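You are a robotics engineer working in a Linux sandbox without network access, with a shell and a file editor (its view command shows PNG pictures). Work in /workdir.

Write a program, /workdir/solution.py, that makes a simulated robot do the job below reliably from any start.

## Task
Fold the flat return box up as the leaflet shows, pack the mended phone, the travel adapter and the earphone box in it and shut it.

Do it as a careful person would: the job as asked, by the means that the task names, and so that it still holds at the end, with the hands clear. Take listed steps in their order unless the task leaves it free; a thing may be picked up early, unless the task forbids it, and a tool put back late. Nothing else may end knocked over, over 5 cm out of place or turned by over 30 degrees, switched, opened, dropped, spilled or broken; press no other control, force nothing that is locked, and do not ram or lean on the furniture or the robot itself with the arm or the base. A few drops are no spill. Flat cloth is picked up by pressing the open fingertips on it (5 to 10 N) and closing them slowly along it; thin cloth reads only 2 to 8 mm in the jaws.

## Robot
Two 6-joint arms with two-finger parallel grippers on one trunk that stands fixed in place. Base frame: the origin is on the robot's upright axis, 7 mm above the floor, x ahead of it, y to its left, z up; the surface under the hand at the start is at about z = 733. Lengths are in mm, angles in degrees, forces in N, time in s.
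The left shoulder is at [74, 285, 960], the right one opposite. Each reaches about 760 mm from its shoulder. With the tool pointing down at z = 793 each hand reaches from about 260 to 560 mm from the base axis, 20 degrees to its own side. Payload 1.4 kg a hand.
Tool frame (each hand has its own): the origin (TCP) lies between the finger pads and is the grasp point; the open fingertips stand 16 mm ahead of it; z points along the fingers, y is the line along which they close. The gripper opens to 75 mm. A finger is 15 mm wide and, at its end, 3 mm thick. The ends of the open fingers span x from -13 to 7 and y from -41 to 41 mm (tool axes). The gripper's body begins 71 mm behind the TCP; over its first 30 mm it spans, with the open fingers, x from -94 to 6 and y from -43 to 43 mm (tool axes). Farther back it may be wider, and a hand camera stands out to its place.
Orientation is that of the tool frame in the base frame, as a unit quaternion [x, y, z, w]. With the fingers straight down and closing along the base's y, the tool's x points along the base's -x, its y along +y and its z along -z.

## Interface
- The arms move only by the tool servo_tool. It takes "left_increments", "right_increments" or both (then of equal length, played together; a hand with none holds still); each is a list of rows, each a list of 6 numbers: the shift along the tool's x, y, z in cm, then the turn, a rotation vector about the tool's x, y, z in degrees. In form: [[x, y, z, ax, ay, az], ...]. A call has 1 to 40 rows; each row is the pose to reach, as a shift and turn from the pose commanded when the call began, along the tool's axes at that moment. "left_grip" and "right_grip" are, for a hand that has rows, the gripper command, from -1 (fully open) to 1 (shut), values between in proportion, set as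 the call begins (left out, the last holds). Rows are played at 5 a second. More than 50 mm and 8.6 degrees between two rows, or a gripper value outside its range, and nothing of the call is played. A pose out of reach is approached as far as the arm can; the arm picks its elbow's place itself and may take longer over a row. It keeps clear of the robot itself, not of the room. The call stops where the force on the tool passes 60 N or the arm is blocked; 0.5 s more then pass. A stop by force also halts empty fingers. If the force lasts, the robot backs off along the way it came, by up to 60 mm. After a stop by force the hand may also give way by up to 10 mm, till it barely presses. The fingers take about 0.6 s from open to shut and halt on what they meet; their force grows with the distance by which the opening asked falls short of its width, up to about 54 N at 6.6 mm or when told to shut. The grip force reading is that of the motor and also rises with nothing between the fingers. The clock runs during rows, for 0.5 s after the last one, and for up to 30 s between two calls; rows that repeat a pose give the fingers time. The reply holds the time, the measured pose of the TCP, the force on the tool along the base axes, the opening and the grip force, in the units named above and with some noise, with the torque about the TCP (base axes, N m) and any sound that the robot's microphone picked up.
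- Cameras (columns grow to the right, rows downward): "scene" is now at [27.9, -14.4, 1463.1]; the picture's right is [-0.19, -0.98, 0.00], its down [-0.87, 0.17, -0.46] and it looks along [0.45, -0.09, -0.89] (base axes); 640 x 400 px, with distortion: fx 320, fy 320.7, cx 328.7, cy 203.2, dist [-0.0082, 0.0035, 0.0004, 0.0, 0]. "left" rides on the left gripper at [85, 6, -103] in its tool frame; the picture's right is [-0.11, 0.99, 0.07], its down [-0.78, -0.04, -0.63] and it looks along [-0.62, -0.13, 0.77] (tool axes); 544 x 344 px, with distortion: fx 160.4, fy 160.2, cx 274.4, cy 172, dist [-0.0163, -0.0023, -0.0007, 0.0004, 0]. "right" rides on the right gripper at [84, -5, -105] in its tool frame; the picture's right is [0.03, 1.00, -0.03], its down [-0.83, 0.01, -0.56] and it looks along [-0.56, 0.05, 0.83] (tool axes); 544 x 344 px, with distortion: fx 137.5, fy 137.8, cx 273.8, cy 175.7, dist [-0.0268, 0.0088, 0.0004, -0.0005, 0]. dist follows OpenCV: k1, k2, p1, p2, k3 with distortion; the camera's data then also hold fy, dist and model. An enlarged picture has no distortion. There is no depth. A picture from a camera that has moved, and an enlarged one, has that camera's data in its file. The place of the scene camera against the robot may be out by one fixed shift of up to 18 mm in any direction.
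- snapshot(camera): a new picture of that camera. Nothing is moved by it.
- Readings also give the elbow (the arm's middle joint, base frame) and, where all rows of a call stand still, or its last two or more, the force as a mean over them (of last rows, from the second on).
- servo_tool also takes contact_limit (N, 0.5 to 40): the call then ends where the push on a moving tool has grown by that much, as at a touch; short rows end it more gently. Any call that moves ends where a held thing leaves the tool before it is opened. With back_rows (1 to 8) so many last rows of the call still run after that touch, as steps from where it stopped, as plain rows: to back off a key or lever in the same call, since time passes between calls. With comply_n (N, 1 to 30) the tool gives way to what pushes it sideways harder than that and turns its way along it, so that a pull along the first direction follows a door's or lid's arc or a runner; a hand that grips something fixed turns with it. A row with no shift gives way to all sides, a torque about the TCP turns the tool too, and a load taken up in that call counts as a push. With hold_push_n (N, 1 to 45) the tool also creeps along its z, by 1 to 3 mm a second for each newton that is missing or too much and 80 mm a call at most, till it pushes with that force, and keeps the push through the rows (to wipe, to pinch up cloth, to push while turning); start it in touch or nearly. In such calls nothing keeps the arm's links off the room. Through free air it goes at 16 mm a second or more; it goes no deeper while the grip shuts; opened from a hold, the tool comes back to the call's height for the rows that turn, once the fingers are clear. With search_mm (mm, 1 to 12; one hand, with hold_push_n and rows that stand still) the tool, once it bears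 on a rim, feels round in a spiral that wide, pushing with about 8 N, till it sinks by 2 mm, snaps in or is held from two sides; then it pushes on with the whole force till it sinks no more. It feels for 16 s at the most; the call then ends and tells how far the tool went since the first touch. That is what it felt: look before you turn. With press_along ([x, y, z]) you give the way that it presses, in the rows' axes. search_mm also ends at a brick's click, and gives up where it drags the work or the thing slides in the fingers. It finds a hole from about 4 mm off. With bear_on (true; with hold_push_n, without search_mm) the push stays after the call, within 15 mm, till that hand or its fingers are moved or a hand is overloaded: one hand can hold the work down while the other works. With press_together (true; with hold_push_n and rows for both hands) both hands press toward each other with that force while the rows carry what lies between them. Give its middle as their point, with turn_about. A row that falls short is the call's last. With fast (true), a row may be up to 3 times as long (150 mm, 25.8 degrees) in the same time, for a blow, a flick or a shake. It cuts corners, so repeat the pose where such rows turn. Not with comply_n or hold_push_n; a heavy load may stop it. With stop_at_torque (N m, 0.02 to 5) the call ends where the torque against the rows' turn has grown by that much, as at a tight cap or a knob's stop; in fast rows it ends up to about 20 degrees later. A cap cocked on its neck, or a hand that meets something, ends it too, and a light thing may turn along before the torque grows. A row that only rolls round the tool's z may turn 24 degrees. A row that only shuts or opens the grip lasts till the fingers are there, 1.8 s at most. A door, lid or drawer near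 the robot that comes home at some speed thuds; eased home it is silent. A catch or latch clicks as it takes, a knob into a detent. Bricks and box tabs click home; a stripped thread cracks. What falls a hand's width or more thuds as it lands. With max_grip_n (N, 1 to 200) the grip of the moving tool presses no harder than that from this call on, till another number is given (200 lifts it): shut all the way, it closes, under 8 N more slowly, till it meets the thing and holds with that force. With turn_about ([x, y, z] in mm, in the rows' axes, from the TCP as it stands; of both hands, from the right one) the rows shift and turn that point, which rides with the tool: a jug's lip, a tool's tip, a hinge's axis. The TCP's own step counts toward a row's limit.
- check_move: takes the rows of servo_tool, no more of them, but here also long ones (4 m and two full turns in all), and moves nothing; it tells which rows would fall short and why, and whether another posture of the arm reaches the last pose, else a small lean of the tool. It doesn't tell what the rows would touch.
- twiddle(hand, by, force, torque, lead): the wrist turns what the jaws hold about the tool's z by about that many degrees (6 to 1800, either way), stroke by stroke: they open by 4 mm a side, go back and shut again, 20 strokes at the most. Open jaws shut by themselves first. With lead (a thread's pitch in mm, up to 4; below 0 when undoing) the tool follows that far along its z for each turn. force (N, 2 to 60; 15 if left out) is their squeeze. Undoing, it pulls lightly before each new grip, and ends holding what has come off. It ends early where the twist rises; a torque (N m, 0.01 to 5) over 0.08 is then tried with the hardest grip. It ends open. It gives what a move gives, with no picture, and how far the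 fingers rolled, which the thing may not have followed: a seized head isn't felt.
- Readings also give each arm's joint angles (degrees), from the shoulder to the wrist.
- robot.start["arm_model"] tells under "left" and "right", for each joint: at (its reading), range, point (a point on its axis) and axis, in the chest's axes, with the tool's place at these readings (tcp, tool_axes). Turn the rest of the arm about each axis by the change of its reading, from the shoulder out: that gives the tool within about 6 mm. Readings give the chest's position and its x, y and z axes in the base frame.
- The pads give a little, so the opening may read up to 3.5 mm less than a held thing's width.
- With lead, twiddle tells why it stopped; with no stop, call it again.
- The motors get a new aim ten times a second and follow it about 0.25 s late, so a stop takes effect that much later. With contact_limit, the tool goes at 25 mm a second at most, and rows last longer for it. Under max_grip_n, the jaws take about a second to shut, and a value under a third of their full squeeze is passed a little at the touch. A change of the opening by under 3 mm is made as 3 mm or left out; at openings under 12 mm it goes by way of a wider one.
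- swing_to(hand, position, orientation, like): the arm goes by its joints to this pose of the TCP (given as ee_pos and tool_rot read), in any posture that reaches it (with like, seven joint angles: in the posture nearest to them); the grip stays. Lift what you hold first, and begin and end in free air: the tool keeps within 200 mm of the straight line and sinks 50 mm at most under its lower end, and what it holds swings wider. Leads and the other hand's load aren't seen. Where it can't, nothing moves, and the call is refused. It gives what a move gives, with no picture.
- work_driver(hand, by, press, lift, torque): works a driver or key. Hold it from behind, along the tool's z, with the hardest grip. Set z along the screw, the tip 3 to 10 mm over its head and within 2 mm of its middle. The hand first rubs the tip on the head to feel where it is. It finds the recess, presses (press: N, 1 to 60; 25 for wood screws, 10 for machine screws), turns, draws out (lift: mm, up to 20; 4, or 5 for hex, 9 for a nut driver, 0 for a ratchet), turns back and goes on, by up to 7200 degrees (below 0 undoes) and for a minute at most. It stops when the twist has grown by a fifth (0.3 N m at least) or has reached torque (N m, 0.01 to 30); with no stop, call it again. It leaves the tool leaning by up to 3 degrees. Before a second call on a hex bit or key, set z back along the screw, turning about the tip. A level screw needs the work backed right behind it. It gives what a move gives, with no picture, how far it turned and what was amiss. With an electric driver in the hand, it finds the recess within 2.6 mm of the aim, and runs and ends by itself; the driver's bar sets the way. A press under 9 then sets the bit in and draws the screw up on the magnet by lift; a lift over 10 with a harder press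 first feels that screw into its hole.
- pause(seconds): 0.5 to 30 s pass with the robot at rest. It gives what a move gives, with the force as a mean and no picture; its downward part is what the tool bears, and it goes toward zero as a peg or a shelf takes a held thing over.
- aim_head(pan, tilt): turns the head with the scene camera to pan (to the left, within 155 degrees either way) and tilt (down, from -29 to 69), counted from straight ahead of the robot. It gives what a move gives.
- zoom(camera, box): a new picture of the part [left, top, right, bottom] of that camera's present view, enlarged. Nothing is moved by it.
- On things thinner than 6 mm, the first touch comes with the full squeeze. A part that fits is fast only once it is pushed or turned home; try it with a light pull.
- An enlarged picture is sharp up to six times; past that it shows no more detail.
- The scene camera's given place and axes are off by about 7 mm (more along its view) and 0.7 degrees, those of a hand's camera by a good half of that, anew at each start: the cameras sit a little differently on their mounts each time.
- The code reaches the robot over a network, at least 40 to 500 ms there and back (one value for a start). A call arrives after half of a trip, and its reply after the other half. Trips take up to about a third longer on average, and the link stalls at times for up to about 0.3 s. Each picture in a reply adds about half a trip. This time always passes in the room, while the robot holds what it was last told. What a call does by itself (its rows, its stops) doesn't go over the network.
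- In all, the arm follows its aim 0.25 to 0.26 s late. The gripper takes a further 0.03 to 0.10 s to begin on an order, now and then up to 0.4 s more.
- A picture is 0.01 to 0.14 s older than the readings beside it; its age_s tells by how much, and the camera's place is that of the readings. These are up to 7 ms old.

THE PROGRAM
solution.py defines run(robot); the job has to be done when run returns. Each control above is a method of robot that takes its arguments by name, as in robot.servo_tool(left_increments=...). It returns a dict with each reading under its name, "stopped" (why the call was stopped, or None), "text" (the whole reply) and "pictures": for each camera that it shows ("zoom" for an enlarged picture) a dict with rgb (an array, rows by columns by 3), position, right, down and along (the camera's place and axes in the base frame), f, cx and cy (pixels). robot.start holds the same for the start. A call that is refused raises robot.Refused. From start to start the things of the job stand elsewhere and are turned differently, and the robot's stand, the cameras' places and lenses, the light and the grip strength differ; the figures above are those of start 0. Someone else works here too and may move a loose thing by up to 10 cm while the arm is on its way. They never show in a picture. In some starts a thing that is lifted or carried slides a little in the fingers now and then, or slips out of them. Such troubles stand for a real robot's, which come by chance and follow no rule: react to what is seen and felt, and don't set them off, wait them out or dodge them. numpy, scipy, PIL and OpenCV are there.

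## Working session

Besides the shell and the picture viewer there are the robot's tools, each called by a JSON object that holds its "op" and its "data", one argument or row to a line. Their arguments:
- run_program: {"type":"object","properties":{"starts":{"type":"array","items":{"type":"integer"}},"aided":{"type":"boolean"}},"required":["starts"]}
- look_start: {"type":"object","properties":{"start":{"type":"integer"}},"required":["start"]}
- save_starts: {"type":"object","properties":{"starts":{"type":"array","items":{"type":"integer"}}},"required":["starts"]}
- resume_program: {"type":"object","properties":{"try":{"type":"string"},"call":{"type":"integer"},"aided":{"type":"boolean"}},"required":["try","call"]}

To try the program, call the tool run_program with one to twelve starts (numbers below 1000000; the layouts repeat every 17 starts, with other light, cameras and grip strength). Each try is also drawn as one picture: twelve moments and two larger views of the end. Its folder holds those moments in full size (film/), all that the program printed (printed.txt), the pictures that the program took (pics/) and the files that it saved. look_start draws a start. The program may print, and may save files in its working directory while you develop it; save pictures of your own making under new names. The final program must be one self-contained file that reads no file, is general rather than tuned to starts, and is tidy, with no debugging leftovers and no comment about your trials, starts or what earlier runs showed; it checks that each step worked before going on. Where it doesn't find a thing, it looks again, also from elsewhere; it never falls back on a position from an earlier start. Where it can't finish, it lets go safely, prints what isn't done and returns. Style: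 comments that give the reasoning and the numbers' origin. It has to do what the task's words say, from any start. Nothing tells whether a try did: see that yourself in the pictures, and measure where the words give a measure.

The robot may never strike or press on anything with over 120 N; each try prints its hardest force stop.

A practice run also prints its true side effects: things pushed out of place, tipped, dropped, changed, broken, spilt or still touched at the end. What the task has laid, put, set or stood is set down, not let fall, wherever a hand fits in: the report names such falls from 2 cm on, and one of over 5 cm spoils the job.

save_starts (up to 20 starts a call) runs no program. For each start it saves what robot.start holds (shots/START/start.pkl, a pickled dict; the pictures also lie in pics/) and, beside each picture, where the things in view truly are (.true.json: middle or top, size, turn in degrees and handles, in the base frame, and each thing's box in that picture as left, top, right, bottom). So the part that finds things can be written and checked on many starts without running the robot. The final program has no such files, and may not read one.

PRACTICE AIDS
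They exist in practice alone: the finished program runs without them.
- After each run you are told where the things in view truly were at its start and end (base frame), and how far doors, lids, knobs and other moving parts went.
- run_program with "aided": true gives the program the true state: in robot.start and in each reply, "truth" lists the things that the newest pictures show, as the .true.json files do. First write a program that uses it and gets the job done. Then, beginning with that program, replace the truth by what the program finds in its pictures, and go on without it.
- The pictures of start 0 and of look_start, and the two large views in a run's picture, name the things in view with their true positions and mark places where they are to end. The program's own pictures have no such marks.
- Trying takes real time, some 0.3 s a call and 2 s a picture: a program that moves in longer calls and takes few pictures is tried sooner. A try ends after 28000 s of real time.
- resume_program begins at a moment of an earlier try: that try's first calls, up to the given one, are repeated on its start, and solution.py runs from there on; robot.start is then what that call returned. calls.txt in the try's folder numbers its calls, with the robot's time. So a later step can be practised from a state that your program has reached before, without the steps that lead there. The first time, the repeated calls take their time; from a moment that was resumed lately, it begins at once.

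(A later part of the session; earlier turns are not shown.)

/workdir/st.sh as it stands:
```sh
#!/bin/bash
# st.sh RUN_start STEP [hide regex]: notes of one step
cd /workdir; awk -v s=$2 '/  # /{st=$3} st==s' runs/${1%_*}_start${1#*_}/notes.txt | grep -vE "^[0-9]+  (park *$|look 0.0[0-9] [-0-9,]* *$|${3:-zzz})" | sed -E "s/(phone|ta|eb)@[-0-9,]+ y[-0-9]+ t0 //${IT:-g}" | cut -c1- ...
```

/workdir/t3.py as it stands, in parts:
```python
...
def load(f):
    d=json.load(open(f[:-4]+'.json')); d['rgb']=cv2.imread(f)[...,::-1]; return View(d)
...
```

```bash
cd /workdir && ./st.sh 094_36 7; echo; cat /tmp/q.py
```

```text
142  # 7 front_up 437,-20,2
144  park ls=89 
147  pinch r -2,-94,26 F -3,0,2 w2 
148  brought r -7,-95,28 F 1,1,4 w3 rs=86 BOX -7,-2,0 
151  park BOX -7,-2,0 
152  look 0.01 1,1,1 ls 89/89 rs 86/86
155  hold r 9,1,-8 F 2,-4,29 
160  open l -183,58,2 F -5,1,10 w12 BOX 1,-3,-1 
161  bear l -180,59,3 F -12,2,8 w12 BOX 1,-3,-1 
162  lift l -179,59,8 F -11,1,0 w13 top=3 inner=3 BOX 1,-3,-1 
164  bitten l -186,59,7 F 1,-1,0 top=1 inner=1 BOX 1,-3,-1 
167  open l -181,60,2 F -5,2,10 w12 BOX 3,-4,-2 
168  bear l -178,61,2 F -12,1,7 w13 BOX 3,-4,-2 
169  lift l -176,61,8 F -11,0,-1 w13 BOX 3,-4,-2 
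170  lift l -122,61,85 F -4,2,1 w14 front=37 top=36 inner=12 BOX 3,-4,-2 
172  let go l -147,65,95 F 2,-1,0 w14 front=13 top=15 inner=0 BOX 3,-4,-2 
174  look 0.02 -1,0,1 front 11/13 top 20/15
178  hold r 23,-38,-6 F 1,-5,29 
181  front up l -91,54,87 F -3,2,0 front=65 top=26 inner=6 
182  roll l -96,55,88 F -1,0,0 w30 front=71 
183  roll l -97,54,92 F 1,-1,0 w64 front=79 
184  roll l -67,56,88 F -4,0,0 w64 front=63 top=19 inner=2 
185  roll l -68,60,59 F -4,0,1 w64 front=58 
186  roll l -70,66,29 F -2,0,1 w61 
187  roll l -68,65,21 F -3,1,0 w50 front=61 
188  roll l -68,66,14 F -5,1,2 w43 front=65 
189  roll l -74,66,12 F -5,0,6 w34 
190  roll l -83,66,5 F -5,2,22 w34 front=56 top=27 inner=4 
191  squeeze l -76,64,12 F -5,1,2 w34 front=65 top=20 inner=2 
192  squeeze l -76,64,13 F -4,2,3 w34 
193  squeeze l -76,64,13 F -4,2,4 w34 
194  squeeze l -76,64,13 F -4,3,4 w34 
195  squeeze l -77,64,12 F -4,2,3 w34 
196 AT front_up:1150 click_home:1671
201  park front=39 top=16 BOX 15,3,-2 
202 LOOK! 0.01 -1,1,0 front 38/39 top 12/16 inner 29/1
202 AGAIN front_up the front wall does not close
205  hold r 17,-41,-7 F 2,-3,29 
208  front up l -31,56,58 F 2,-1,-1 w72 front=29 ls=86 lfe=102 
209  roll l -11,55,78 F 2,-1,0 w50 ls=83 lfe=88 
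210  roll l -17,62,47 F -3,2,0 w47 
211  roll l -34,62,23 F 0,1,1 w43 lfe=69 
212  roll l -40,63,18 F 1,1,4 w31 ls=79 lfe=67 
213  roll l -42,67,3 F 1,0,16 w25 front=25 ls=73 lfe=53 
214  squeeze l -62,58,10 F -3,0,1 front=29 lfe=60 
218  press r -68,-44,26 F 2,4,29 rs=92 BOX -1,-7,1 
219  loose l -59,57,13 F 0,0,1 w16 lfe=57 BOX -2,-7,2 
221  squeeze l -64,58,10 F -2,1,0 ls=70 lfe=71 BOX -5,-6,3 
222  press r -70,-45,24 F 2,4,31 BOX -5,-6,3 
223  loose l -62,58,11 F -2,0,0 w16 lfe=60 BOX -5,-6,3 
225  squeeze l -62,59,11 F -2,1,1 lfe=71 BOX -7,-6,5 
226 STOP stopped in row 8 (right hand): the force on the tool passed its limit at 112 N (the readings are from after the stop); the commanded pose is 
227 AT front_up:1150 click_home:1677 move:760 play:728
234  park rs=88 BOX -26,-30,7 
235 LOOK! 0.44 8,8,-1 front 26/30 top 44/15 inner 17/1
236 LOOK! 0.14 0,4,0 front 11/30 top 29/15 inner 76/1
237 LOOK! 0.01 0,1,1 front 4/30 top 73/15 inner 35/1 ls 71/70 lfe 72/71 lbe 104/86 rs 89/88 rfe 35/88 rbe 88/88
237 AGAIN front_up a move was cut short: stopped in row 8 (right hand): the force on the tool passed its limit at 112 N (the readings are from after t
240  pinch r -2,-90,27 F -1,-1,0 w2 
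241  brought r -12,-98,27 F 0,0,5 w2 BOX -12,-9,1 
244  park BOX -12,-9,1 
245  look 0.01 0,0,0 ls 71/70 rs 88/88
248  pinch r -2,-90,28 F -2,-1,0 w2 
249  brought r -3,-91,28 F 1,-1,4 w2 
253  look 0.01 0,1,1 ls 70/70 rs 87/86
256  hold r 18,-39,-7 F 0,-4,29 
259  front up l -28,56,59 F 2,-1,0 w72 lfe=105 
260  roll l -13,55,76 F 1,0,0 w50 lfe=88 
261  roll l -17,61,47 F -4,2,-1 w47 
262  roll l -39,64,19 F 0,0,1 w43 lfe=56 
263  roll l -46,64,13 F 0,0,4 w31 
264  roll l -50,67,3 F 0,0,16 w26 front=24 lfe=46 
265  squeeze l -63,58,11 F -3,1,2 front=29 lfe=63 
269  press r -79,-72,0 F 1,3,21 lfe=70 rs=79 rfe=73 BOX -13,-6,-2 
270  loose l -63,58,11 F -2,1,0 w16 lfe=59 BOX -13,-6,-2 
272  squeeze l -64,60,10 F -1,1,0 lfe=70 BOX -15,-5,-1 
273  press r -82,-72,-3 F 2,2,26 BOX -15,-5,-1 
274  loose l -65,59,10 F -2,0,0 w16 lfe=64 BOX -15,-5,-1 
276  squeeze l -62,59,10 F -1,1,0 lfe=70 rs=77 BOX -16,-4,0 
277  press r -83,-73,-6 F 3,3,30 BOX -16,-4,0 
278  loose l -63,59,11 F -2,1,0 w16 BOX -16,-4,0 
280  pressed r -80,-69,29 F 0,0,-1 BOX -16,-4,0 
282  off l -63,60,113 F 0,-1,-1 w70 BOX -29,1,3 
284  park BOX -29,1,3 
285 LOOK! 0.37 9,0,1 ls 72/72 rs 77/76 front 40/29 top 92/15 inner 94/1
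286 LOOK! 0.18 -3,0,1 ls 73/72 rs 77/76 front 40/29 top 83/15 inner 80/1
287 LOOK! 0.18 -4,0,1 front 40/29 top 91/15 inner 82/1 ls 73/72 lfe 43/70 lbe 52/86 rs 77/76 rfe 44/73 rbe 56/88
287 AT front_up:1156 look:885
289  park BOX -29,1,3 
290 LOOK! 0.33 9,-2,1 front 5/29 top 31/15 inner 20/1
291 LOOK! 0.01 0,-2,1 front 2/29 top 59/15 inner 59/1
291 AGAIN front_up the box does not look as it should
291 GAVE UP 7 rolling the front wall over
292  end 

import sys,glob,pickle,re
exec(''.join(open('src/'+n+'.py').read() for n in 'kin model eyes table arm worker job dev'.split()))
class R: truth={}; n=0; note=print
for run in sum([sorted(glob.glob('runs/%s_*'%a)) for a in sys.argv[1:]],[]):
    notes=open(run+'/notes.txt').read().splitlines()
    i=[k for k,l in enumerate(notes) if ' front up ' in l]
    if not i: continue
    first=int(notes[i[0]].split()[0]); ck=sorted(glob.glob(run+'/ck_0[78]*')); exec(open(ck[0]).read() if ck else re.search(r'\nSTATE=.*',open(run+'/solution.py').read()).group(0)); J,_=thaw(R,STATE); out=[]; T={}
    for name,k,r,n in pickle.load(open(run+'/log.pkl','rb')):
        T.update({t['name'].replace('flat return box ','').replace('flat return box','box'):t for t in r.get('truth') or []})
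        if first<=n<=first+8:
            J.rig.take(r); R.truth=T; A=trueA(J); a=J.rig.left
            p=apply(inv(boxT(J)@panel_poses(A)['inner'])@a.now,(0,a.width/2,16)); out.append('%2d(%d,%d,%d)'%(-127.4-p[0],A['front'],A['top'],A['inner']))
    print(run[5:].replace('start',''),*out)
```

```bash
cd /workdir && ./st.sh 094_27 1; echo; ./st.sh 094_27 7 | head -40
```

```text
68  # 1 side_up 426,-14,-179
71  hold r -29,-32,-2 F -1,6,29 
76  open l -17,137,14 F 1,-4,10 w14 
77  bear l -10,55,20 F 0,0,1 w14 
78 STOP None ['row 9 (row 9: the arm would meet the other arm; short by 12.0 mm and 0.0 degrees)']
78 AT side_up:1113 pry:1247 move:760 play:728
80 STOP stopped in row 3 (left hand): the arm was blocked (hand on the other arm); the commanded pose is now the measured one []
88  look 0.01 1,0,1 rs 0/0 rfe 0/0 rbe 3/0
88 AGAIN side_up a move was cut short: out of reach
91  hold r -32,-32,-5 F 0,6,30 
96  open l -17,138,14 F 0,-2,10 w14 
97  bear l -9,49,18 F 2,0,1 w14 
98 STOP None ['row 8 (row 8: the arm would meet the other arm; short by 3.0 mm and 0.0 degrees)']
98 AT side_up:1113 pry:1247 move:760 play:728
99 STOP None ['row 1 (row 1: the arm would meet the other arm; short by 7.0 mm and 1.0 degrees)']
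102 STOP None ['row 2 (row 2: the arm would meet the other arm; short by 14.0 mm and 1.0 degrees)']
109  park BOX 40,34,-2 
110 LOOK! 0.43 -19,-15,5 rs 52/0 rfe -47/0 rbe -12/0
111 LOOK! 0.01 2,1,1 rs 12/0 rfe -4/0 rbe 4/0
111 AGAIN side_up a move was cut short: out of reach
114  hold r -32,-30,-1 F -2,5,29 
119  open l -17,144,-2 F 1,-4,9 w12 
120  bear l -17,139,-1 F 2,-17,8 w12 
121  lift l -16,138,3 F -2,-16,0 w12 rs=4 BOX -1,3,-1 
122  lift l -4,50,67 F 0,0,-1 w14 rs=33 BOX -1,3,-1 
124  let go l -5,69,79 F -2,1,-1 w14 
126  up l -2,60,17 F 1,-9,21 rs=146 rfe=-24 rbe=-24 
127  folded l -2,56,10 F -1,-5,17 rs=160 rfe=-75 rbe=-75 
128  free l -1,149,35 F -1,1,-2 rs=89 rfe=-38 rbe=-38 
130  look 0.01 0,0,0 rs 92/89 rfe -41/-38 rbe -40/-38

208  # 7 front_up 412,-21,0
212  hold r 13,5,1 F -1,-7,32 
215 STOP None ["row 4 (row 4: the arm would meet the robot's body; short by 7.0 mm and 0.0 degrees)"]
215 AT front_up:1143 pry:1225 move:760 play:728
216 STOP None ["row 1 (row 1: the arm would meet the robot's body; short by 9.0 mm and 1.0 degrees)"]
217 STOP None ["row 1 (row 1: the arm would meet the robot's body; short by 8.0 mm and 1.0 degrees)"]
224  park BOX -6,-1,0 
225  look 0.01 -1,0,0 front 0/0 top 1/0 inner 1/0
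225 AGAIN front_up a move was cut short: out of reach
228  pinch r -2,-91,25 F 1,0,2 w2 
229  brought r -8,-92,26 F -2,-1,3 w2 BOX -8,-1,1 
232  park BOX -8,-1,1 
233  look 0.01 0,0,0 ls 91/91 rs 90/90
236  hold r 11,3,-2 F -1,-6,31 
241  open l -180,58,1 F -4,1,10 w13 BOX 7,-2,-1 
242  bear l -176,60,2 F -12,2,11 w13 BOX 7,-3,-1 
243  lift l -173,61,8 F -12,0,0 w13 BOX 8,-3,-2 
245  bitten l -179,62,6 F 1,-1,0 BOX 8,-3,-2 
248  open l -176,61,1 F -3,2,10 w12 BOX 9,-4,-2 
249  bear l -172,63,2 F -13,2,11 w12 BOX 9,-4,-2 
250  lift l -170,63,7 F -13,-1,-1 w13 top=3 inner=3 BOX 9,-4,-2 
251  lift l -124,62,83 F -3,0,1 w14 front=39 top=24 inner=13 ls=89 BOX 9,-4,-2 
253  let go l -145,63,93 F 2,-1,0 w14 front=14 top=8 inner=0 BOX 9,-4,-2 
255  look 0.01 0,0,0 front 7/14 top 17/8
259  hold r 22,-45,-1 F 0,-4,30 
262  front up l -95,57,80 F -2,0,-2 front=67 top=15 inner=5 
263  roll l -99,58,86 F -1,0,-2 w30 front=76 lfe=88 
264  roll l -102,57,86 F 0,-2,-1 w64 front=84 
265  roll l -80,59,81 F -4,1,0 w64 front=90 top=22 inner=10 
266  roll l -63,58,65 F -3,0,3 w64 top=50 inner=13 
267  roll l -57,57,46 F -1,1,3 w61 top=79 
268  roll l -52,57,37 F -2,0,3 w50 top=95 inner=10 
269  roll l -53,57,34 F -3,0,7 w43 top=98 inner=16 
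270  roll l -58,57,24 F -4,1,11 w31 inner=41 
271  roll l -62,59,10 F -1,0,18 w25 inner=59 
272  squeeze l -71,59,12 F -4,2,1 w8 top=71 inner=109 BOX -1,4,1 
276  press r -69,-56,45 F -1,-1,34 BOX 1,5,0 
277  loose l -69,60,12 F -1,1,1 w16 top=91 inner=88 BOX 1,5,0 heard: click, click
278  pressed r -67,-57,66 F 0,1,0 BOX 1,4,0 
280  off l -70,61,113 F 0,0,-1 w70 BOX 1,4,0 
```

```bash
cd /workdir && cat pic.py mont.py; IT=9 ./st.sh 094_27 0; IT=9 ./st.sh 094_27 1 | head -8; python3 mont.py 2 640 $(python3 pic.py 094_27:72 094_27:115)
```

```text
"""picture files by call number"""
import glob,re,sys
def pictures(run):
    calls=[l.split() for l in open(run+'/calls.txt') if re.match(r'\d+ ',l)]
    shots=[int(c[0]) for c in calls if c[3] in('zoom','snapshot')]
    files=sorted(glob.glob(run+'/pics/*.png'),key=lambda f:int(f.split('/')[-1].split('_')[0]))
    return dict(zip(shots[::-1],files[::-1]))
def named(a):
    run,n=a.split(':'); return pictures('runs/%s_start%s'%tuple(run.split('_')))[int(n)]
if __name__=='__main__': print(*map(named,sys.argv[1:]))
import sys,glob
from PIL import Image,ImageDraw
# mont.py cols width files...
cols=int(sys.argv[1]); w=int(sys.argv[2]); fs=sys.argv[3:]
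h=int(w*0.63); W=Image.new('RGB',(cols*w,((len(fs)+cols-1)//cols)*h))
for i,f in enumerate(fs):
    im=Image.open(f).convert('RGB'); k=min(w/im.width,h/im.height); im=im.resize((int(im.width*k),int(im.height*k)),Image.LANCZOS)
    im=im.point(lambda v:int(255*(v/255)**0.75))
    ImageDraw.Draw(im).text((3,3),f.split('/')[-1][:-4],fill=(255,255,0))
    W.paste(im,((i%cols)*w,(i//cols)*h))
W.save('/workdir/pics/a.png')
0  # 0 square_up 430,-50,0
5 blank 434,-63,768 173 off 0,3,21
11 left [0.9,0.6,0.4] [0.1,-0.2,-0.4,2.8,1.3,-1.2,8.3,0.8,17.3]
18 right [0.6,0.4,0.2] [0.2,-0.6,0.3,-2.0,1.7,-2.0,-4.7,4.2,22.6]
24  squeeze l 0,135,0 F 2,-10,3 ta@43,230,10 y-179 t0 
24  squeeze r -2,-142,0 F 2,10,5 
27  shoved l -4,142,2 F 0,-6,-1 BOX 1,-3,1 
27  shoved r -1,-138,1 F 0,7,0 BOX 1,-3,1 
33 blank 426,-14,767 -179 off 0,2,21
49 left [1.0,0.6,0.6,0.7,2.0,1.0,0.7,0.8] [-0.1,-0.4,0.1,2.3,1.2,-1.5,9.7,-3.9,16.6]
66 right [0.9,0.9,0.2,0.5,1.4,1.3,0.7,0.9] [0.4,-0.9,0.8,-2.4,1.9,-2.0,-3.4,5.8,21.5]
68  # 1 side_up 426,-14,-179
71  hold r -29,-32,-2 F -1,6,29 
76  open l -17,137,14 F 1,-4,10 w14 phone@62,-181,8 y336 t0 
77  bear l -10,55,20 F 0,0,1 w14 phone@57,-189,8 y331 t0 
78 STOP None ['row 9 (row 9: the arm would meet the other arm; short by 12.0 mm and 0.0 degrees)']
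78 AT side_up:1113 pry:1247 move:760 play:728
80 STOP stopped in row 3 (left hand): the arm was blocked (hand on the other arm); the commanded pose is now the measured one []
88  look 0.01 1,0,1 rs 0/0 rfe 0/0 rbe 3/0
```

View /workdir/pics/a.png

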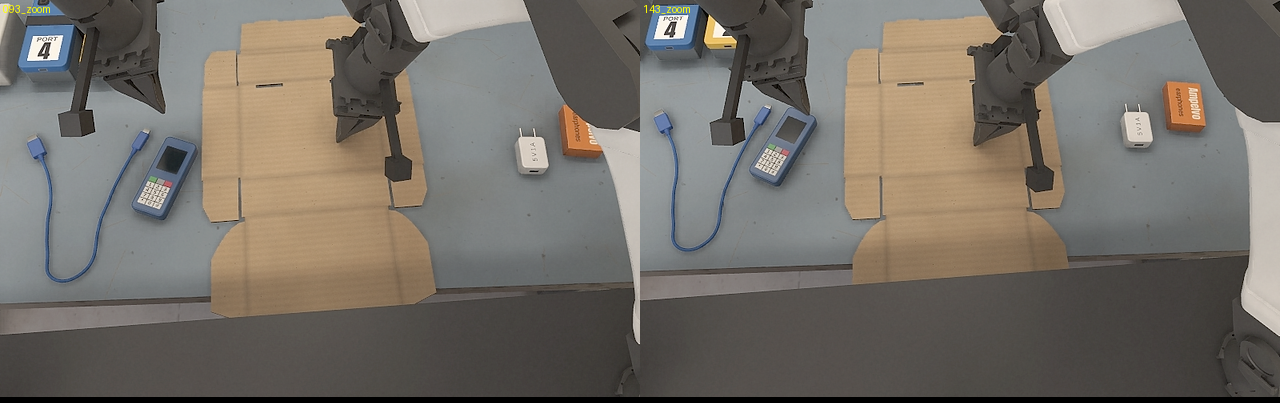

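```bash
cd /workdir && cat > mv.py <<'E'
"""when did items / box jump"""
import sys,glob,pickle,numpy as np
for run in sum([sorted(glob.glob('runs/%s*'%a.replace('_','_start'))) for a in sys.argv[1:]],[]):
    old={}; out=[]
    for name,k,r,n in pickle.load(open(run+'/log.pkl','rb')):
        for t in r.get('truth') or []:
            if 'centre' not in t or t['name'].startswith('flat return box'): continue
            c=np.array(t['centre']); o=old.setdefault(t['name'],(c,n))
            if np.linalg.norm(c-o[0])>4:
                d=min(np.linalg.norm(np.array(r[a+'_ee_pos'])-c) for a in('left','right')) if 'left_ee_pos' in r else -1
                out.append('%d-%d %s %s->%s d%d'%(o[1],n,t['name'][:12],np.round(o[0][:2]).astype(int),np.round(c[:2]).astype(int),d))
            if np.linalg.norm(c-o[0])>4 or np.linalg.norm(c-o[0])<.5: old[t['name']]=(c,n)
    print(run[5:]); print('\n'.join('  '+o for o in out[:int(__import__('os').environ.get('N',6))]))
E
N=4 python3 mv.py 094
```

```text
094_start21
  302-303 mended phone [517 209]->[562 132] d99
  325-327 mended phone [562 132]->[550 132] d14
  327-328 mended phone [550 132]->[553 203] d14
  328-329 mended phone [553 203]->[454 205] d15
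094_start27
  20-21 travel adapt [ 319 -244]->[ 366 -292] d100
  74-77 mended phone [362 169]->[367 174] d145
  155-156 travel adapt [ 366 -292]->[ 460 -365] d366
  94-399 mended phone [367 174]->[366 177] d21
094_start34
  24-25 mended phone [324 227]->[320 228] d159
  308-310 mended phone [320 228]->[319 230] d15
  310-311 mended phone [319 230]->[465   8] d16
  313-315 mended phone [465   8]->[464   8] d16
094_start35
  20-125 mended phone [352 131]->[331 106] d120
  307-309 mended phone [331 106]->[330 105] d14
  309-310 mended phone [330 105]->[452 -59] d15
  310-316 mended phone [452 -59]->[454 -60] d15
094_start36
  73-76 mended phone [441 160]->[441 175] d51
094_start39
  322-323 mended phone [567 168]->[562 169] d25
  323-324 mended phone [562 169]->[564 173] d24
  324-325 mended phone [564 173]->[443 183] d22
  325-326 mended phone [443 183]->[448 -13] d24
```

```bash
cd /workdir && cat dry.py; python3 mont.py 2 640 $(python3 pic.py 094_27:233 094_36:152)
```

```text
"""dry run of solution.py (needs STATE): reach margins and arm-arm clearance per step"""
import sys,pickle
from scipy.spatial import cKDTree
exec(open('/workdir/solution.py').read()); DRY=True
def boxpts(x0,x1,y0,y1,z0,z1,d=12):
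    g=np.stack(np.meshgrid(*[np.linspace(a,b,max(2,int(abs(b-a)/d)+1)) for a,b in((x0,x1),(y0,y1),(z0,z1))]),-1).reshape(-1,3); return g
def cyl(a,b,r):
    u=unit(b-a); v=unit(np.cross(u,[.3,.5,.8])); w=np.cross(u,v); th=np.linspace(0,6.28,14)
    return np.vstack([a+(b-a)*s+rr*(np.outer(np.cos(th),v)+np.outer(np.sin(th),w)) for s in np.linspace(0,1,int(np.linalg.norm(b-a)/14)+2) for rr in ((r,r/2) if s in(0,1) else (r,))])
def handpts(w):
    P=[]
    for z in np.arange(16,-73,-8.):
        x=np.interp(-z,[-16,0,15,30,42],[-8,-28,-46,-66,-95]); th=np.interp(-z,[-16,0,15,30,42,70],[2.5,6,11,18,27,30])
        for s in(1,-1): P.append(boxpts(x,6,s*w/2,s*(w/2+th),z,z))
    P+=[boxpts(-95,6,-46,46,-60,-80),cyl(np.array([-44,0,-75.]),np.array([-44,0,-195.]),30),boxpts(-98,-74,-16,16,-80,-110),boxpts(-15,75,-6,6,-119,-131),boxpts(73,104,-16,16,-105,-140)]
    return np.vstack(P)
def cloud(a,q,true=True):
    e=a.errors*true
    t,p,ax=a.kin.chain(q+e[:6]); p=p+e[6:9]; T=a.true_pose(q,e); c=apply(T,(-44,0,-165))
    return apply(T,handpts(a.width)),np.vstack([cyl(c,c+100*ax[4],45),cyl(p[3]-45*ax[3],p[3]+45*ax[3],45),cyl(p[2],p[3],55),cyl(p[3],c+70*ax[4],40)])
TRACK=[]; import os; MODES=eval(os.environ.get('M','(1,0)'))
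def boxcloud(B,angles,skip=('floor',)):
    out=[]
    for n,T in panel_poses(angles).items():
        if n in skip: continue
        o=np.array(PANELS[n][3],np.float32); g=boxpts(o[:,0].min(),o[:,0].max(),o[:,1].min(),o[:,1].max(),1.5,1.5,4)[::2]
        out.append(apply(B@T,g[[cv2.pointPolygonTest(o,(float(p[0]),float(p[1])),True)>-.5 for p in g]]))
    return np.vstack(out)
class Fake:
    truth={}; seen=set(); Refused=KeyError
    def __init__(s,n):
        import glob,json
        s.start=pickle.load(open(f'/workdir/shots/{n}/start.pkl','rb')); s.T={t['name']:t for f in glob.glob(f'/workdir/shots/{n}/pics/*.true.json') for t in json.load(open(f))['things']}
    def note(s,*a): pass
    def __getattr__(s,n): return lambda **k:None
stat=[99,99,None,99,99,99]; JOB=[]; _i=Job.__init__
def init(J,*a): _i(J,*a); JOB.append(J); J.rig.heard='click'
Job.__init__=init; CL={}
_aim=Arm.aim
def aim(a,q,push): _aim(a,q,push); return q,a.q_aim.copy()
def play(G,aims,grips=None,**o):
    for a,w in (grips or {}).items(): a.width=w if o.get('max_grip_n',200)==200 else 3 if STEP not in (13,14,15) or o['max_grip_n']==20 else ITEM.size[1]
    n=max(map(len,aims.values()),default=0)
    for i in range(n):
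        for a,r in aims.items():
            a.q,a.q_aim=r[min(i,len(r)-1)]; m=a.margin(a.q)
            if m<stat[0]: stat[0]=m; stat[2]=(a.name,np.round(a.q).tolist())
        if (n-1-i)%3: continue
        TRACK.append([None]+[(a.q.copy(),a.width) for a in G.arms])
        J=JOB[0]; key=(J.box.tobytes(),str(J.angles))
        if key not in CL: CL[key]=cKDTree(boxcloud(J.box,J.angles))
        for a in G.arms:
            P=np.vstack(cloud(a,a.q)); P=P[np.linalg.norm(P-apply(a.now,TIP),axis=1)>65]; stat[5]=min(stat[5],CL[key].query(P,distance_upper_bound=60)[0].min())
        for true in MODES:
            A,B=[cloud(a,a.q if true else a.q_aim,true) for a in G.arms]
            stat[1]=min(stat[1],cKDTree(A[0]).query(B[0],distance_upper_bound=60)[0].min())
            stat[3]=min(stat[3],cKDTree(np.vstack(A)).query(B[1],distance_upper_bound=60)[0].min(),cKDTree(B[0]).query(A[1],distance_upper_bound=60)[0].min())
            P=np.vstack(A+B); stat[4]=min(stat[4],np.hypot(np.maximum(P[:,0]-145,0),np.maximum(abs(P[:,2]-885)-15,0)).min())
    return True
Arm.aim=aim; Rig.play=play; Arm.learn_friction=lambda *a:0; Rig.settle=lambda *a,**k:0; Rig.take=lambda *a:0
LIM=float(os.environ.get('LIM',16)); OFF=np.array(eval(os.environ.get('OFF','0,0')))
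def say(J,tag,a=None):
    x=['margin %.0f %s'%(stat[0],stat[2])]*int(stat[0]<5)+['%s %.0f'%(n,stat[i]) for n,i,k in(('hands',1,0),('wrists',3,0),('plate',4,0),('box',5,14)) if stat[i]+k<LIM]
    if x: print(' ',STEP,tag,*x)
    stat[:]=99,99,None,99,99,99
Worker.say=say
class S:
    def __init__(s,J): s.J=J
    def find_item(s,it,z,w):
        global ITEM; ITEM=it; t=s.J.robot.T[TN.get(it.name,it.name)]; return 2,flat_pose(*t['centre'][:2],z,t['yaw'])
def look(J,arm=None,folds=None):
    J.angles.update({n:f[1] for n,f in (folds or {}).items()}); return J.angles
def find_blank(J):
    J.park(*J.rig.arms)
    if J.table: return
    b=J.robot.T['flat return box']; J.box=flat_pose(*b['centre'],b['yaw']+90); J.table=T=Table.__new__(Table); T.top=T.taken=PLAN[...,0]*0
    T.station=lambda x,b,yaw=0:flat_pose(*(np.array([max(x,float(os.environ.get('EDGE',0))-b),-10.])+OFF),J.box[2,3],yaw); T.room=lambda p:40; T.between_ends=lambda p:True
def calibrate(J,poses):
    for arm in J.rig.arms:
        k=0
        for point,*turn in poses:
            target=tip_at(attitude(*turn, arm.sign), J.box[:3, 3] + np.multiply(point, (1, arm.sign, 1)))
            if J.can_reach(arm,target): J.rig.move({arm:target},speed=160); k+=1; J.say('cal%d'%k)
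        if k<len(poses): print('  poses',k,len(poses))
        J.park(arm)
Worker.look=look; Worker.find_blank=find_blank; Worker.calibrate=calibrate; Worker.zoom=Worker.hand_sight=lambda J,*a:S(J); Job.packed=lambda *a:(True,None)
_s=Arm.solve
def solve(a,t,near=None):
    global LASTP; q=_s(a,t,near); LASTP=(a.name,np.round(t[:3,3]),q if q is None else np.round(q)); return q
Arm.solve=solve
if __name__=='__main__':
    which=eval(sys.argv[1])
    for n in sys.argv[2:]:
        print('layout',n); JOB.clear(); J=Job(Fake(n))
        try:
            for STEP,(what,f,*a) in enumerate(J.steps()):
                if STEP in which: f(*a)
                elif STEP==0: J.find_blank(); J.box=J.table.station(420,-100); stat[:]=99,99,None,99,99,99
                elif STEP in(1,2): J.angles[a[0].name+' side']=90
                elif STEP in(3,4,5,6): J.angles[f'{a[0].name} {a[1]} ear']=85
                elif STEP==7: J.angles.update(front=90,top=81,inner=98)
                elif STEP==12: J.angles.update(dict.fromkeys(FOLDS,88),back=42,lid=0,flap=53,rock=0)
        except Failed as e: print(STEP,e,[f.name+':%d'%f.lineno for f in traceback.extract_tb(sys.exc_info()[2])][1:-1],LASTP)
```

View /workdir/pics/a.png

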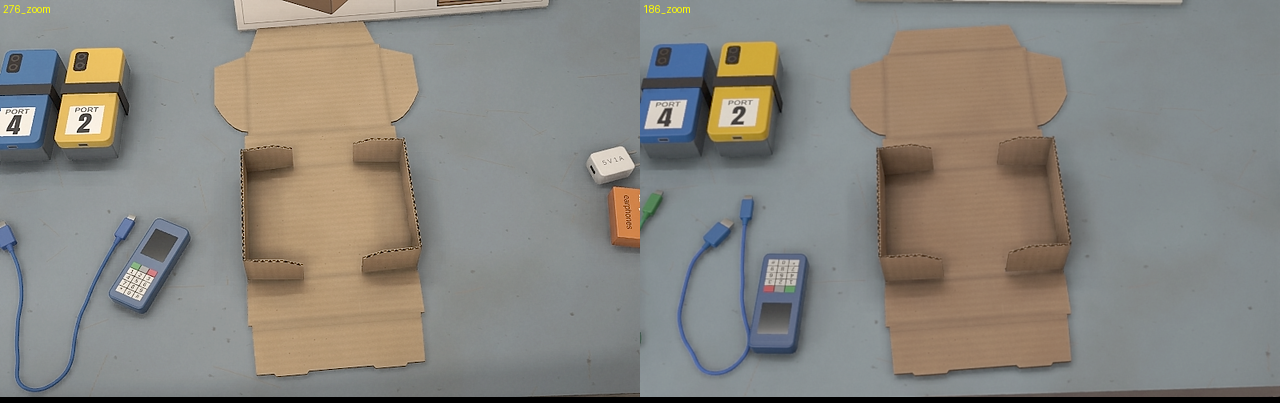

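```bash
cd /workdir && cat src/eyes.py
```

```text
# ---------------------------------------------------------------- cameras
class View:
    """A picture with its lens and the pose of its camera (x right, y down, z along)."""

    def __init__(self, picture):
        self.rgb = np.asarray(picture["rgb"], np.float32)
        self.f = np.array([picture["f"], picture.get("fy", picture["f"])], float)
        self.centre = np.array([picture["cx"], picture["cy"]], float)
        self.dist = np.array(picture.get("dist", np.zeros(5)), float)
        axes = np.array([picture["right"], picture["down"], picture["along"]], float).T
        self.given = pose(Rotation.from_matrix(axes).as_matrix(), picture["position"])
        self.pose = self.given
        self.size = np.array(self.rgb.shape[1::-1])

    def project(self, points, camera=None):
        """Pixels of points; those behind the camera or far outside its view come out far off the picture."""
        c = apply(inv(self.pose if camera is None else camera), points)
        z = np.maximum(c[..., 2], 1e-3)
        x, y = c[..., 0] / z, c[..., 1] / z
        k1, k2, p1, p2 = self.dist[:4]
        r2 = np.minimum(x * x + y * y, 6.0)
        k = 1 + k1 * r2 + k2 * r2 * r2
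        near = r2 < 6.0
        return np.stack([x * k + near * (2 * p1 * x * y + p2 * (r2 + 2 * x * x)),
                         y * k + near * (2 * p2 * x * y + p1 * (r2 + 2 * y * y))], -1) * self.f + self.centre

    def rays(self, pixels):
        matrix = np.array([[self.f[0], 0, self.centre[0]], [0, self.f[1], self.centre[1]], [0, 0, 1]])
        xy = cv2.undistortPoints(np.asarray(pixels, float).reshape(-1, 1, 2), matrix, self.dist).reshape(-1, 2)
        return np.c_[xy, np.ones(len(xy))] @ self.pose[:3, :3].T

    def on_plane(self, pixels, z):
        d = self.rays(pixels)
        return self.pose[:3, 3] + d * ((z - self.pose[2, 3]) / d[:, 2:])

    def inside(self, pixels, border=2):
        return ((pixels > border) & (pixels < self.size - 1 - border)).all(-1)


def sample(image, pixels):
    p = np.clip(pixels, -10, 3000).astype(np.float32)
    return cv2.remap(image, p[..., 0], p[..., 1], cv2.INTER_LINEAR, borderMode=cv2.BORDER_REPLICATE)


def twist(v):
    """A small motion from three shifts (mm) and three turns (degrees)."""
    return pose(rotv(np.radians(v[3:6])), v[:3])


def tone_of(rgb):
    """Warmth (log red/blue), greenness and log brightness: a colour cast or the light only shifts these."""
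    r, g, b = np.moveaxis(np.log(cv2.GaussianBlur(rgb, (0, 0), 0.8) + 8), -1, 0)
    return np.stack([r - b, g - (r + b) / 2, (r + g + b) / 3], -1)


def ramp(x, low, high):
    return np.clip((x - low) / (high - low), 0, 1)


def disc(radius):
    return cv2.getStructuringElement(cv2.MORPH_ELLIPSE, (2 * int(radius) + 1,) * 2)


def silhouette(shape, solids):
    """Mask of convex solids, each given by the pixels of its corners."""
    mask = np.zeros(shape, np.uint8)
    for corners in solids:
        cv2.fillConvexPoly(mask, cv2.convexHull(np.int32(np.clip(corners, -1500, 2000) * 16)), 1, shift=4)
    return mask


def masked_sum(image, mask):
    return cv2.mean(image, mask)[0] * cv2.countNonZero(mask)


def search(score, guess, bounds, rounds=45):
    """Maximise a score of many parameter sets at once; where it is indifferent, stay near the guess."""
    guess, bounds = np.array(guess, float), np.array(bounds, float)
    span = bounds[:, 1] - bounds[:, 0]

    def cost(p):
        return 60 * (((p.T - guess) / span) ** 2).sum(1) - score(p)
    start = np.clip(guess, bounds[:, 0] + 0.01, bounds[:, 1] - 0.01)
    best = differential_evolution(cost, bounds, x0=start, popsize=10, maxiter=rounds, tol=0, mutation=(0.4, 0.9), recombination=0.8,
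                                  seed=0, polish=False, vectorized=True, updating="deferred")
    return best.x, -best.fun


def grid(xs, ys):
    return np.stack([*np.meshgrid(xs, ys, indexing="ij"), np.zeros((len(xs), len(ys)))], -1)


CELL = 4.0
PLAN = grid(np.arange(120, 940, CELL), np.arange(-600, 601, CELL))       # the table as seen from above
AROUND = grid(*[np.arange(-340, 341, CELL)] * 2)


def depth_in(yaw, x0, x1, half_width):
    """How deep each cell around the origin lies within a turned rectangle (below 0: outside)."""
    x, y, _ = np.moveaxis(AROUND @ rot(EZ, yaw), -1, 0)
    return np.minimum(np.minimum(x - x0, x1 - x), half_width - np.abs(y))


def summed(image, kernel):
    return cv2.filter2D(np.float32(image), -1, np.float32(kernel), borderType=cv2.BORDER_CONSTANT)


def palette(view, z):
    """The table's tone in this camera, and how much warmer and redder the card is: the bluest parts ahead are table."""
    pixels = view.project(grid(np.arange(340, 720, CELL), np.arange(-450, 450, CELL)) + z * EZ)
    tones = sample(tone_of(view.rgb), pixels)[view.inside(pixels)]
    table = np.median(tones[tones[:, 0] < np.percentile(tones[:, 0], 50)], 0)
    warmth, green, _ = (tones - table).T
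    card = (warmth > 0.42) & (warmth < 1.1)
    return table, np.median(np.r_[0.6, warmth[card]]), np.median(np.r_[0.23, (warmth / 2 - green)[card]])


def box_solids(view, box, angles):
    return [view.project(apply(box @ t, CORNERS[name])) for name, t in panel_poses(angles).items()]


class Sight:
    """A picture sorted by colour against the blue-grey table, which fills much of every picture."""

    def __init__(self, view, table, card, red, lookalikes=0):
        self.view = view
        tone = tone_of(view.rgb)
        near = (np.abs(tone - table) < (0.11, 0.06, 0.4)).all(-1)
        warmth, green, light = np.moveaxis(np.float32(tone - (np.median(tone[near], 0) if near.mean() > 0.05 else table)), -1, 0)
        self.tone = np.dstack([warmth, green, light])  # DEV
        # Grey things (arms, floor, adapter) are about 0.22 warmer than the table, the card about 0.6.
        self.table = ramp(np.abs(warmth), 0.16, 0.09) * ramp(np.abs(green), 0.1, 0.05) * ramp(light, -0.6, -0.4) * ramp(light, 0.3, 0.18)
        hue = green / np.maximum(warmth, 0.1)         # red -0.3, orange -0.1 to 0.2, yellow 0.35
        # Red against green tells orange from card: even pale with glare, it has 0.15 more.
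        orange = ramp(warmth / 2 - green - red, 0.07, 0.14) * ramp(np.abs(hue - 0.03), 0.27, 0.2)
        self.card = ramp(warmth / card, 0.5, 0.7) * ramp(warmth / card, 2.1, 1.8) * (1 - lookalikes)
        self.colour = {"blue": ramp(warmth, -0.09, -0.18),
                       "orange": orange,
                       "white": ramp(light, 0.08, 0.2) * (1 - self.card) * ramp(np.abs(warmth - 0.25), 0.25, 0.15)}
        # What is neither card nor table may hide the card, so it hardly counts against it.
        self.evidence = np.float32(1.05 * self.card - 0.95 * self.table - 0.05)
        # The open flutes make a cut edge a dark line.
        lines = cv2.morphologyEx(light, cv2.MORPH_BLACKHAT, disc(5))
        self.flutes = cv2.GaussianBlur(np.float32(ramp(lines, 0.05, 0.45) * cv2.dilate(self.card, disc(3))), (0, 0), 1.5)

    def from_above(self, image, z):
        pixels = self.view.project(PLAN + z * EZ)
        return sample(np.float32(image), pixels) * self.view.inside(pixels)

    def box_score(self, boxes, angles, edged):
        """For a stack of poses and angles: card covered less table covered, plus cut edges that lie on dark lines."""
        view, poses = self.view, panel_poses(angles)
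        total = np.array([masked_sum(self.evidence, silhouette(self.card.shape, c)) for c in zip(*box_solids(view, boxes, angles))])
        for name in [n for n in edged if len(CUT_EDGES.get(n, ()))]:
            t, edge = boxes @ poses[name], CUT_EDGES[name]
            points = apply(t, edge[:, :3])
            to_eye = view.pose[:3, 3] - points
            facing = (edge[:, 3:] @ np.swapaxes(t[:, :3, :3], 1, 2) * to_eye).sum(-1) / np.linalg.norm(to_eye, axis=-1)
            pixels = view.project(points)
            total += 30 * (sample(self.flutes, pixels) * view.inside(pixels) * ramp(facing, 0.2, 0.7)).sum(1)
        return total

    def box_mask(self, box, angles):
        return silhouette(self.card.shape, box_solids(self.view, box, angles))

    def misfit(self, box, angles):
        """The share of the outline that has table just inside it or card just outside."""
        mask = self.box_mask(box, angles)
        inner = cv2.erode(mask, disc(3)) - cv2.erode(mask, disc(6))
        outer = cv2.dilate(mask, disc(6)) - cv2.dilate(mask, disc(3))
        wrong = masked_sum(self.table, inner) + masked_sum(self.card, outer)
        return (wrong + 20) / (wrong + masked_sum(self.card, inner) + 20)

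    def find_item(self, item, z, where):
        """The best match (score up to 2, pose) for an item that lies at height z on the cells `where` of the plan."""
        length, width, height = item.size
        own = self.colour[item.colour]
        foreign = np.maximum((1 - self.table) * (1 - self.card), own)
        maps = [self.from_above(m, z + height / 2) for m in (1 - foreign, own)]
        if item.colour != "blue":          # the phone's white keys lie within its blue frame
            maps[1] *= 1 - cv2.morphologyEx(np.uint8(self.from_above(cv2.dilate(self.colour["blue"], disc(1)), z + height / 2) > 0.7),
                                            cv2.MORPH_CLOSE, disc(int(26 / CELL)))
        matches = []
        for yaw in range(0, 180, 12):
            depth = depth_in(yaw, -length / 2, length / 2, width / 2)[60:-60, 60:-60]
            inside, ring = depth > 0, (depth < -14) & (depth > -28)
            # An item fills its rectangle, lies free all round (unlike the labels and cases of the
            # chargers' row) and shows its colour on a good part of it.
            score = summed(maps[0], ring / ring.sum() - inside / inside.sum()) + np.minimum(summed(maps[1], inside / inside.sum()) / item.share, 1)
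            cell = np.unravel_index((score * where).argmax(), score.shape)
            matches.append((score[cell] * where[cell], *PLAN[cell][:2], yaw))
        match, *guess = max(matches)
        corners = np.array([(x, y, h) for x in (-length / 2, length / 2) for y in (-width / 2, width / 2) for h in (0, height)])
        evidence = np.float32(own + foreign - 1)

        def fit(p):
            solids = self.view.project(apply(flat_pose(p[0], p[1], z, p[2]), corners * p[3][:, None, None]))
            return 3 * np.array([masked_sum(evidence, silhouette(own.shape, [s])) for s in solids])
        p, _ = search(fit, guess + [1], [(g - 20, g + 20) for g in guess] + [(0.85, 1.15)], 30)
        # The pins of a Europlug are 19 mm apart; x is to point their way.
        pins = [(length / 2 * p[3] + x, y, height / 2) for x in range(5, 17, 2) for y in (-11.5, -9.5, -7.5, 7.5, 9.5, 11.5)]
        ways = [flat_pose(p[0], p[1], z, p[2] + turn) for turn in (0, 180)]
        return match, max(ways, key=lambda way: sample(np.float32(foreign), self.view.project(apply(way, pins))).sum())


def fit_box(sights, box, angles, ranges, shift, turn):
    """The box's place, and the folds named in ranges, that explain the pictures best; first the fit's score."""
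    names = list(ranges)

    def state(p):
        return flat_pose(p[0], p[1], box[2, 3], p[2]), {**angles, **dict(zip(names, p[3:]))}
    guess = [box[0, 3], box[1, 3], yaw_of(box)]
    bounds = [(g - d, g + d) for g, d in zip(guess, (shift, shift, turn))] + list(ranges.values())
    p, best = search(lambda p: sum(s.box_score(*state(p), names) for s in sights), guess + [angles[n] for n in names], bounds)
    return (best, *state(p))


BLANK_EDGES = np.vstack(list(CUT_EDGES.values()))


def blank_edges(view, camera, reach):
    """Where the flat blank's edges show within so many pixels of their predicted places."""
    points, normals = BLANK_EDGES[:, :3].copy(), BLANK_EDGES[:, 3:]
    # An edge turned away shows its upper rim; of one that faces the camera, the upper third still looks like card.
    points[:, 2] = np.where(((camera[:3, 3] - points) * normals).sum(1) > 0, 1.9, CARD)
    pixels = view.project(points, camera)
    along = view.project(points + np.cross(EZ, normals), camera) - pixels
    out = np.c_[along[:, 1], -along[:, 0]] / (np.linalg.norm(along, axis=1)[:, None] + 1e-9)
    out *= np.sign(((view.project(points + normals, camera) - pixels) * out).sum(1))[:, None]
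    steps = np.arange(-reach - 3, reach + 3.01, 0.5)
    profile = sample(view.rgb, pixels[:, None] + steps[None, :, None] * out[:, None])
    warmth = profile[..., 0] - profile[..., 2]
    drop, steps = warmth[:, :-4] - warmth[:, 4:], steps[2:-2]
    rows, window = np.arange(len(points)), np.arange(-4, 5)
    peak = 4 + (drop * np.exp(-0.5 * (steps / reach) ** 2))[:, 4:-4].argmax(1)
    weights = np.clip(drop[rows[:, None], peak[:, None] + window] - 0.2 * drop[rows, peak][:, None], 0, None)
    found = pixels + (steps[peak] + 0.5 * (weights @ window) / (weights.sum(1) + 1e-9))[:, None] * out
    bluer_outside = profile[rows, peak + 7, 2] > 1.05 * profile[rows, peak - 3, 2]
    good = view.inside(found, 4) & view.inside(pixels) & (drop[rows, peak] > 12) & bluer_outside
    return points[good], found[good], out[good]


def aim_at_blank(view, camera):
    """Turn a roughly known camera (box frame) so that the flat blank's outline falls on the card's."""
    warmth = cv2.GaussianBlur(view.rgb[..., 0] - view.rgb[..., 2], (0, 0), 2.5)
    probes = np.stack([BLANK_EDGES[::2, :3] + side * BLANK_EDGES[::2, 3:] for side in (-8, 8)])

    def contrast(candidate):
        pixels = view.project(probes, candidate)
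        within, without = sample(warmth, pixels)
        return ((within - without) * view.inside(pixels).all(0)).sum()
    return max((camera @ twist(np.array([0, 0, 0, a, b, roll])) for roll in range(-6, 7, 3)
                for a in np.arange(-14, 14.1, 1.4) for b in np.arange(-11.2, 11.3, 1.4)), key=contrast)


def locate_camera(view, camera):
    """The camera's pose in the frame of the flat blank, with its covariance; None if the edges don't match."""
    for reach in (10, 8, 5, 3, 2, 2):
        points, found, out = blank_edges(view, camera, reach)
        if len(points) < 60:
            return None

        def residuals(motion):
            return ((view.project(points, camera @ twist(motion)) - found) * out).sum(1)
        for _ in range(3):
            r = residuals(np.zeros(6))
            j = np.stack([(residuals(0.01 * e) - r) / 0.01 for e in np.eye(6)], 1)
            weight = 1 / (1 + (4 * r / reach) ** 2)
            normal = j.T @ (j * weight[:, None])
            camera = camera @ twist(-np.linalg.solve(normal + 0.01 * reach ** 2 * np.eye(6), j.T @ (weight * r)))
    # An edge is found to about half a pixel.
    return (camera, 0.25 * np.linalg.inv(normal + 1e-6 * np.eye(6))) if np.median(np.abs(r)) < 0.5 else None
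```

```bash
cd /workdir && cp /tmp/q.py q.py; python3 q.py 088 089 090 091 092 093 094 2>&1 | cut -c1-170
```

```text
088_34 31(73,6,5) 36(81,5,4) 43(89,5,4) 42(90,19,13) 41(90,48,13) 40(90,79,10) 40(90,96,10) 37(89,98,18) 34(90,98,42)
088_35 29(65,23,6) 36(74,21,5) 43(81,21,5) 46(90,28,8) 44(90,49,12) 42(90,76,12) 39(90,93,12) 37(90,97,18) 33(90,98,47)
088_36 33(70,14,5) 37(77,13,5) 44(85,13,5) 45(90,21,11) 44(90,47,13) 42(90,78,13) 41(90,93,11) 37(90,98,16) 33(90,98,40)
088_37 32(71,8,5) 35(78,7,5) 40(87,7,4) 39(90,17,12) 38(90,48,13) 38(90,80,11) 38(90,96,10) 38(89,97,13) 28(89,98,26)
088_39 31(70,10,5) 35(77,9,5) 41(86,9,5) 41(90,17,11) 40(90,45,13) 40(90,77,12) 40(90,90,11) 37(90,97,15) 30(90,98,37)
088_40 29(72,8,5) 33(79,8,4) 40(87,7,4) 40(90,20,12) 38(90,50,13) 37(90,83,11) 38(90,88,16) 38(89,92,17) 28(89,93,27)
094_21 29(71,6,5) 37(80,5,4) 43(89,5,4) 44(90,19,13) 42(90,48,13) 40(90,80,12) 42(90,93,10) 39(90,98,18) 37(90,98,45)
094_27 26(67,15,5) 34(75,14,4) 39(84,14,4) 38(90,22,9) 38(90,49,13) 36(90,79,11) 37(90,94,10) 36(89,97,16) 32(89,98,41)
094_34 30(73,6,5) 35(81,5,4) 40(89,5,4) 40(90,18,13) 39(90,48,13) 37(90,82,10) 37(90,93,12) 36(90,98,19) 32(90,98,42)
094_35 30(70,8,5) 34(79,7,5) 41(88,7,4) 41(90,19,13) 40(90,49,13) 38(90,83,11) 38(90,96,10) 37(90,98,18) 37(90,98,48)
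094_36 34(64,26,5) 39(71,25,5) 49(79,24,5) 43(63,19,2)  4(57,18,1) -28(56,18,1) -33(61,19,2) -40(64,18,1) -42(64,20,1)
094_39 32(70,12,5) 37(77,11,5) 42(84,11,5) 42(90,18,10) 42(90,44,13) 41(90,75,12) 42(90,85,11) 38(90,97,16) 30(90,98,37)
```

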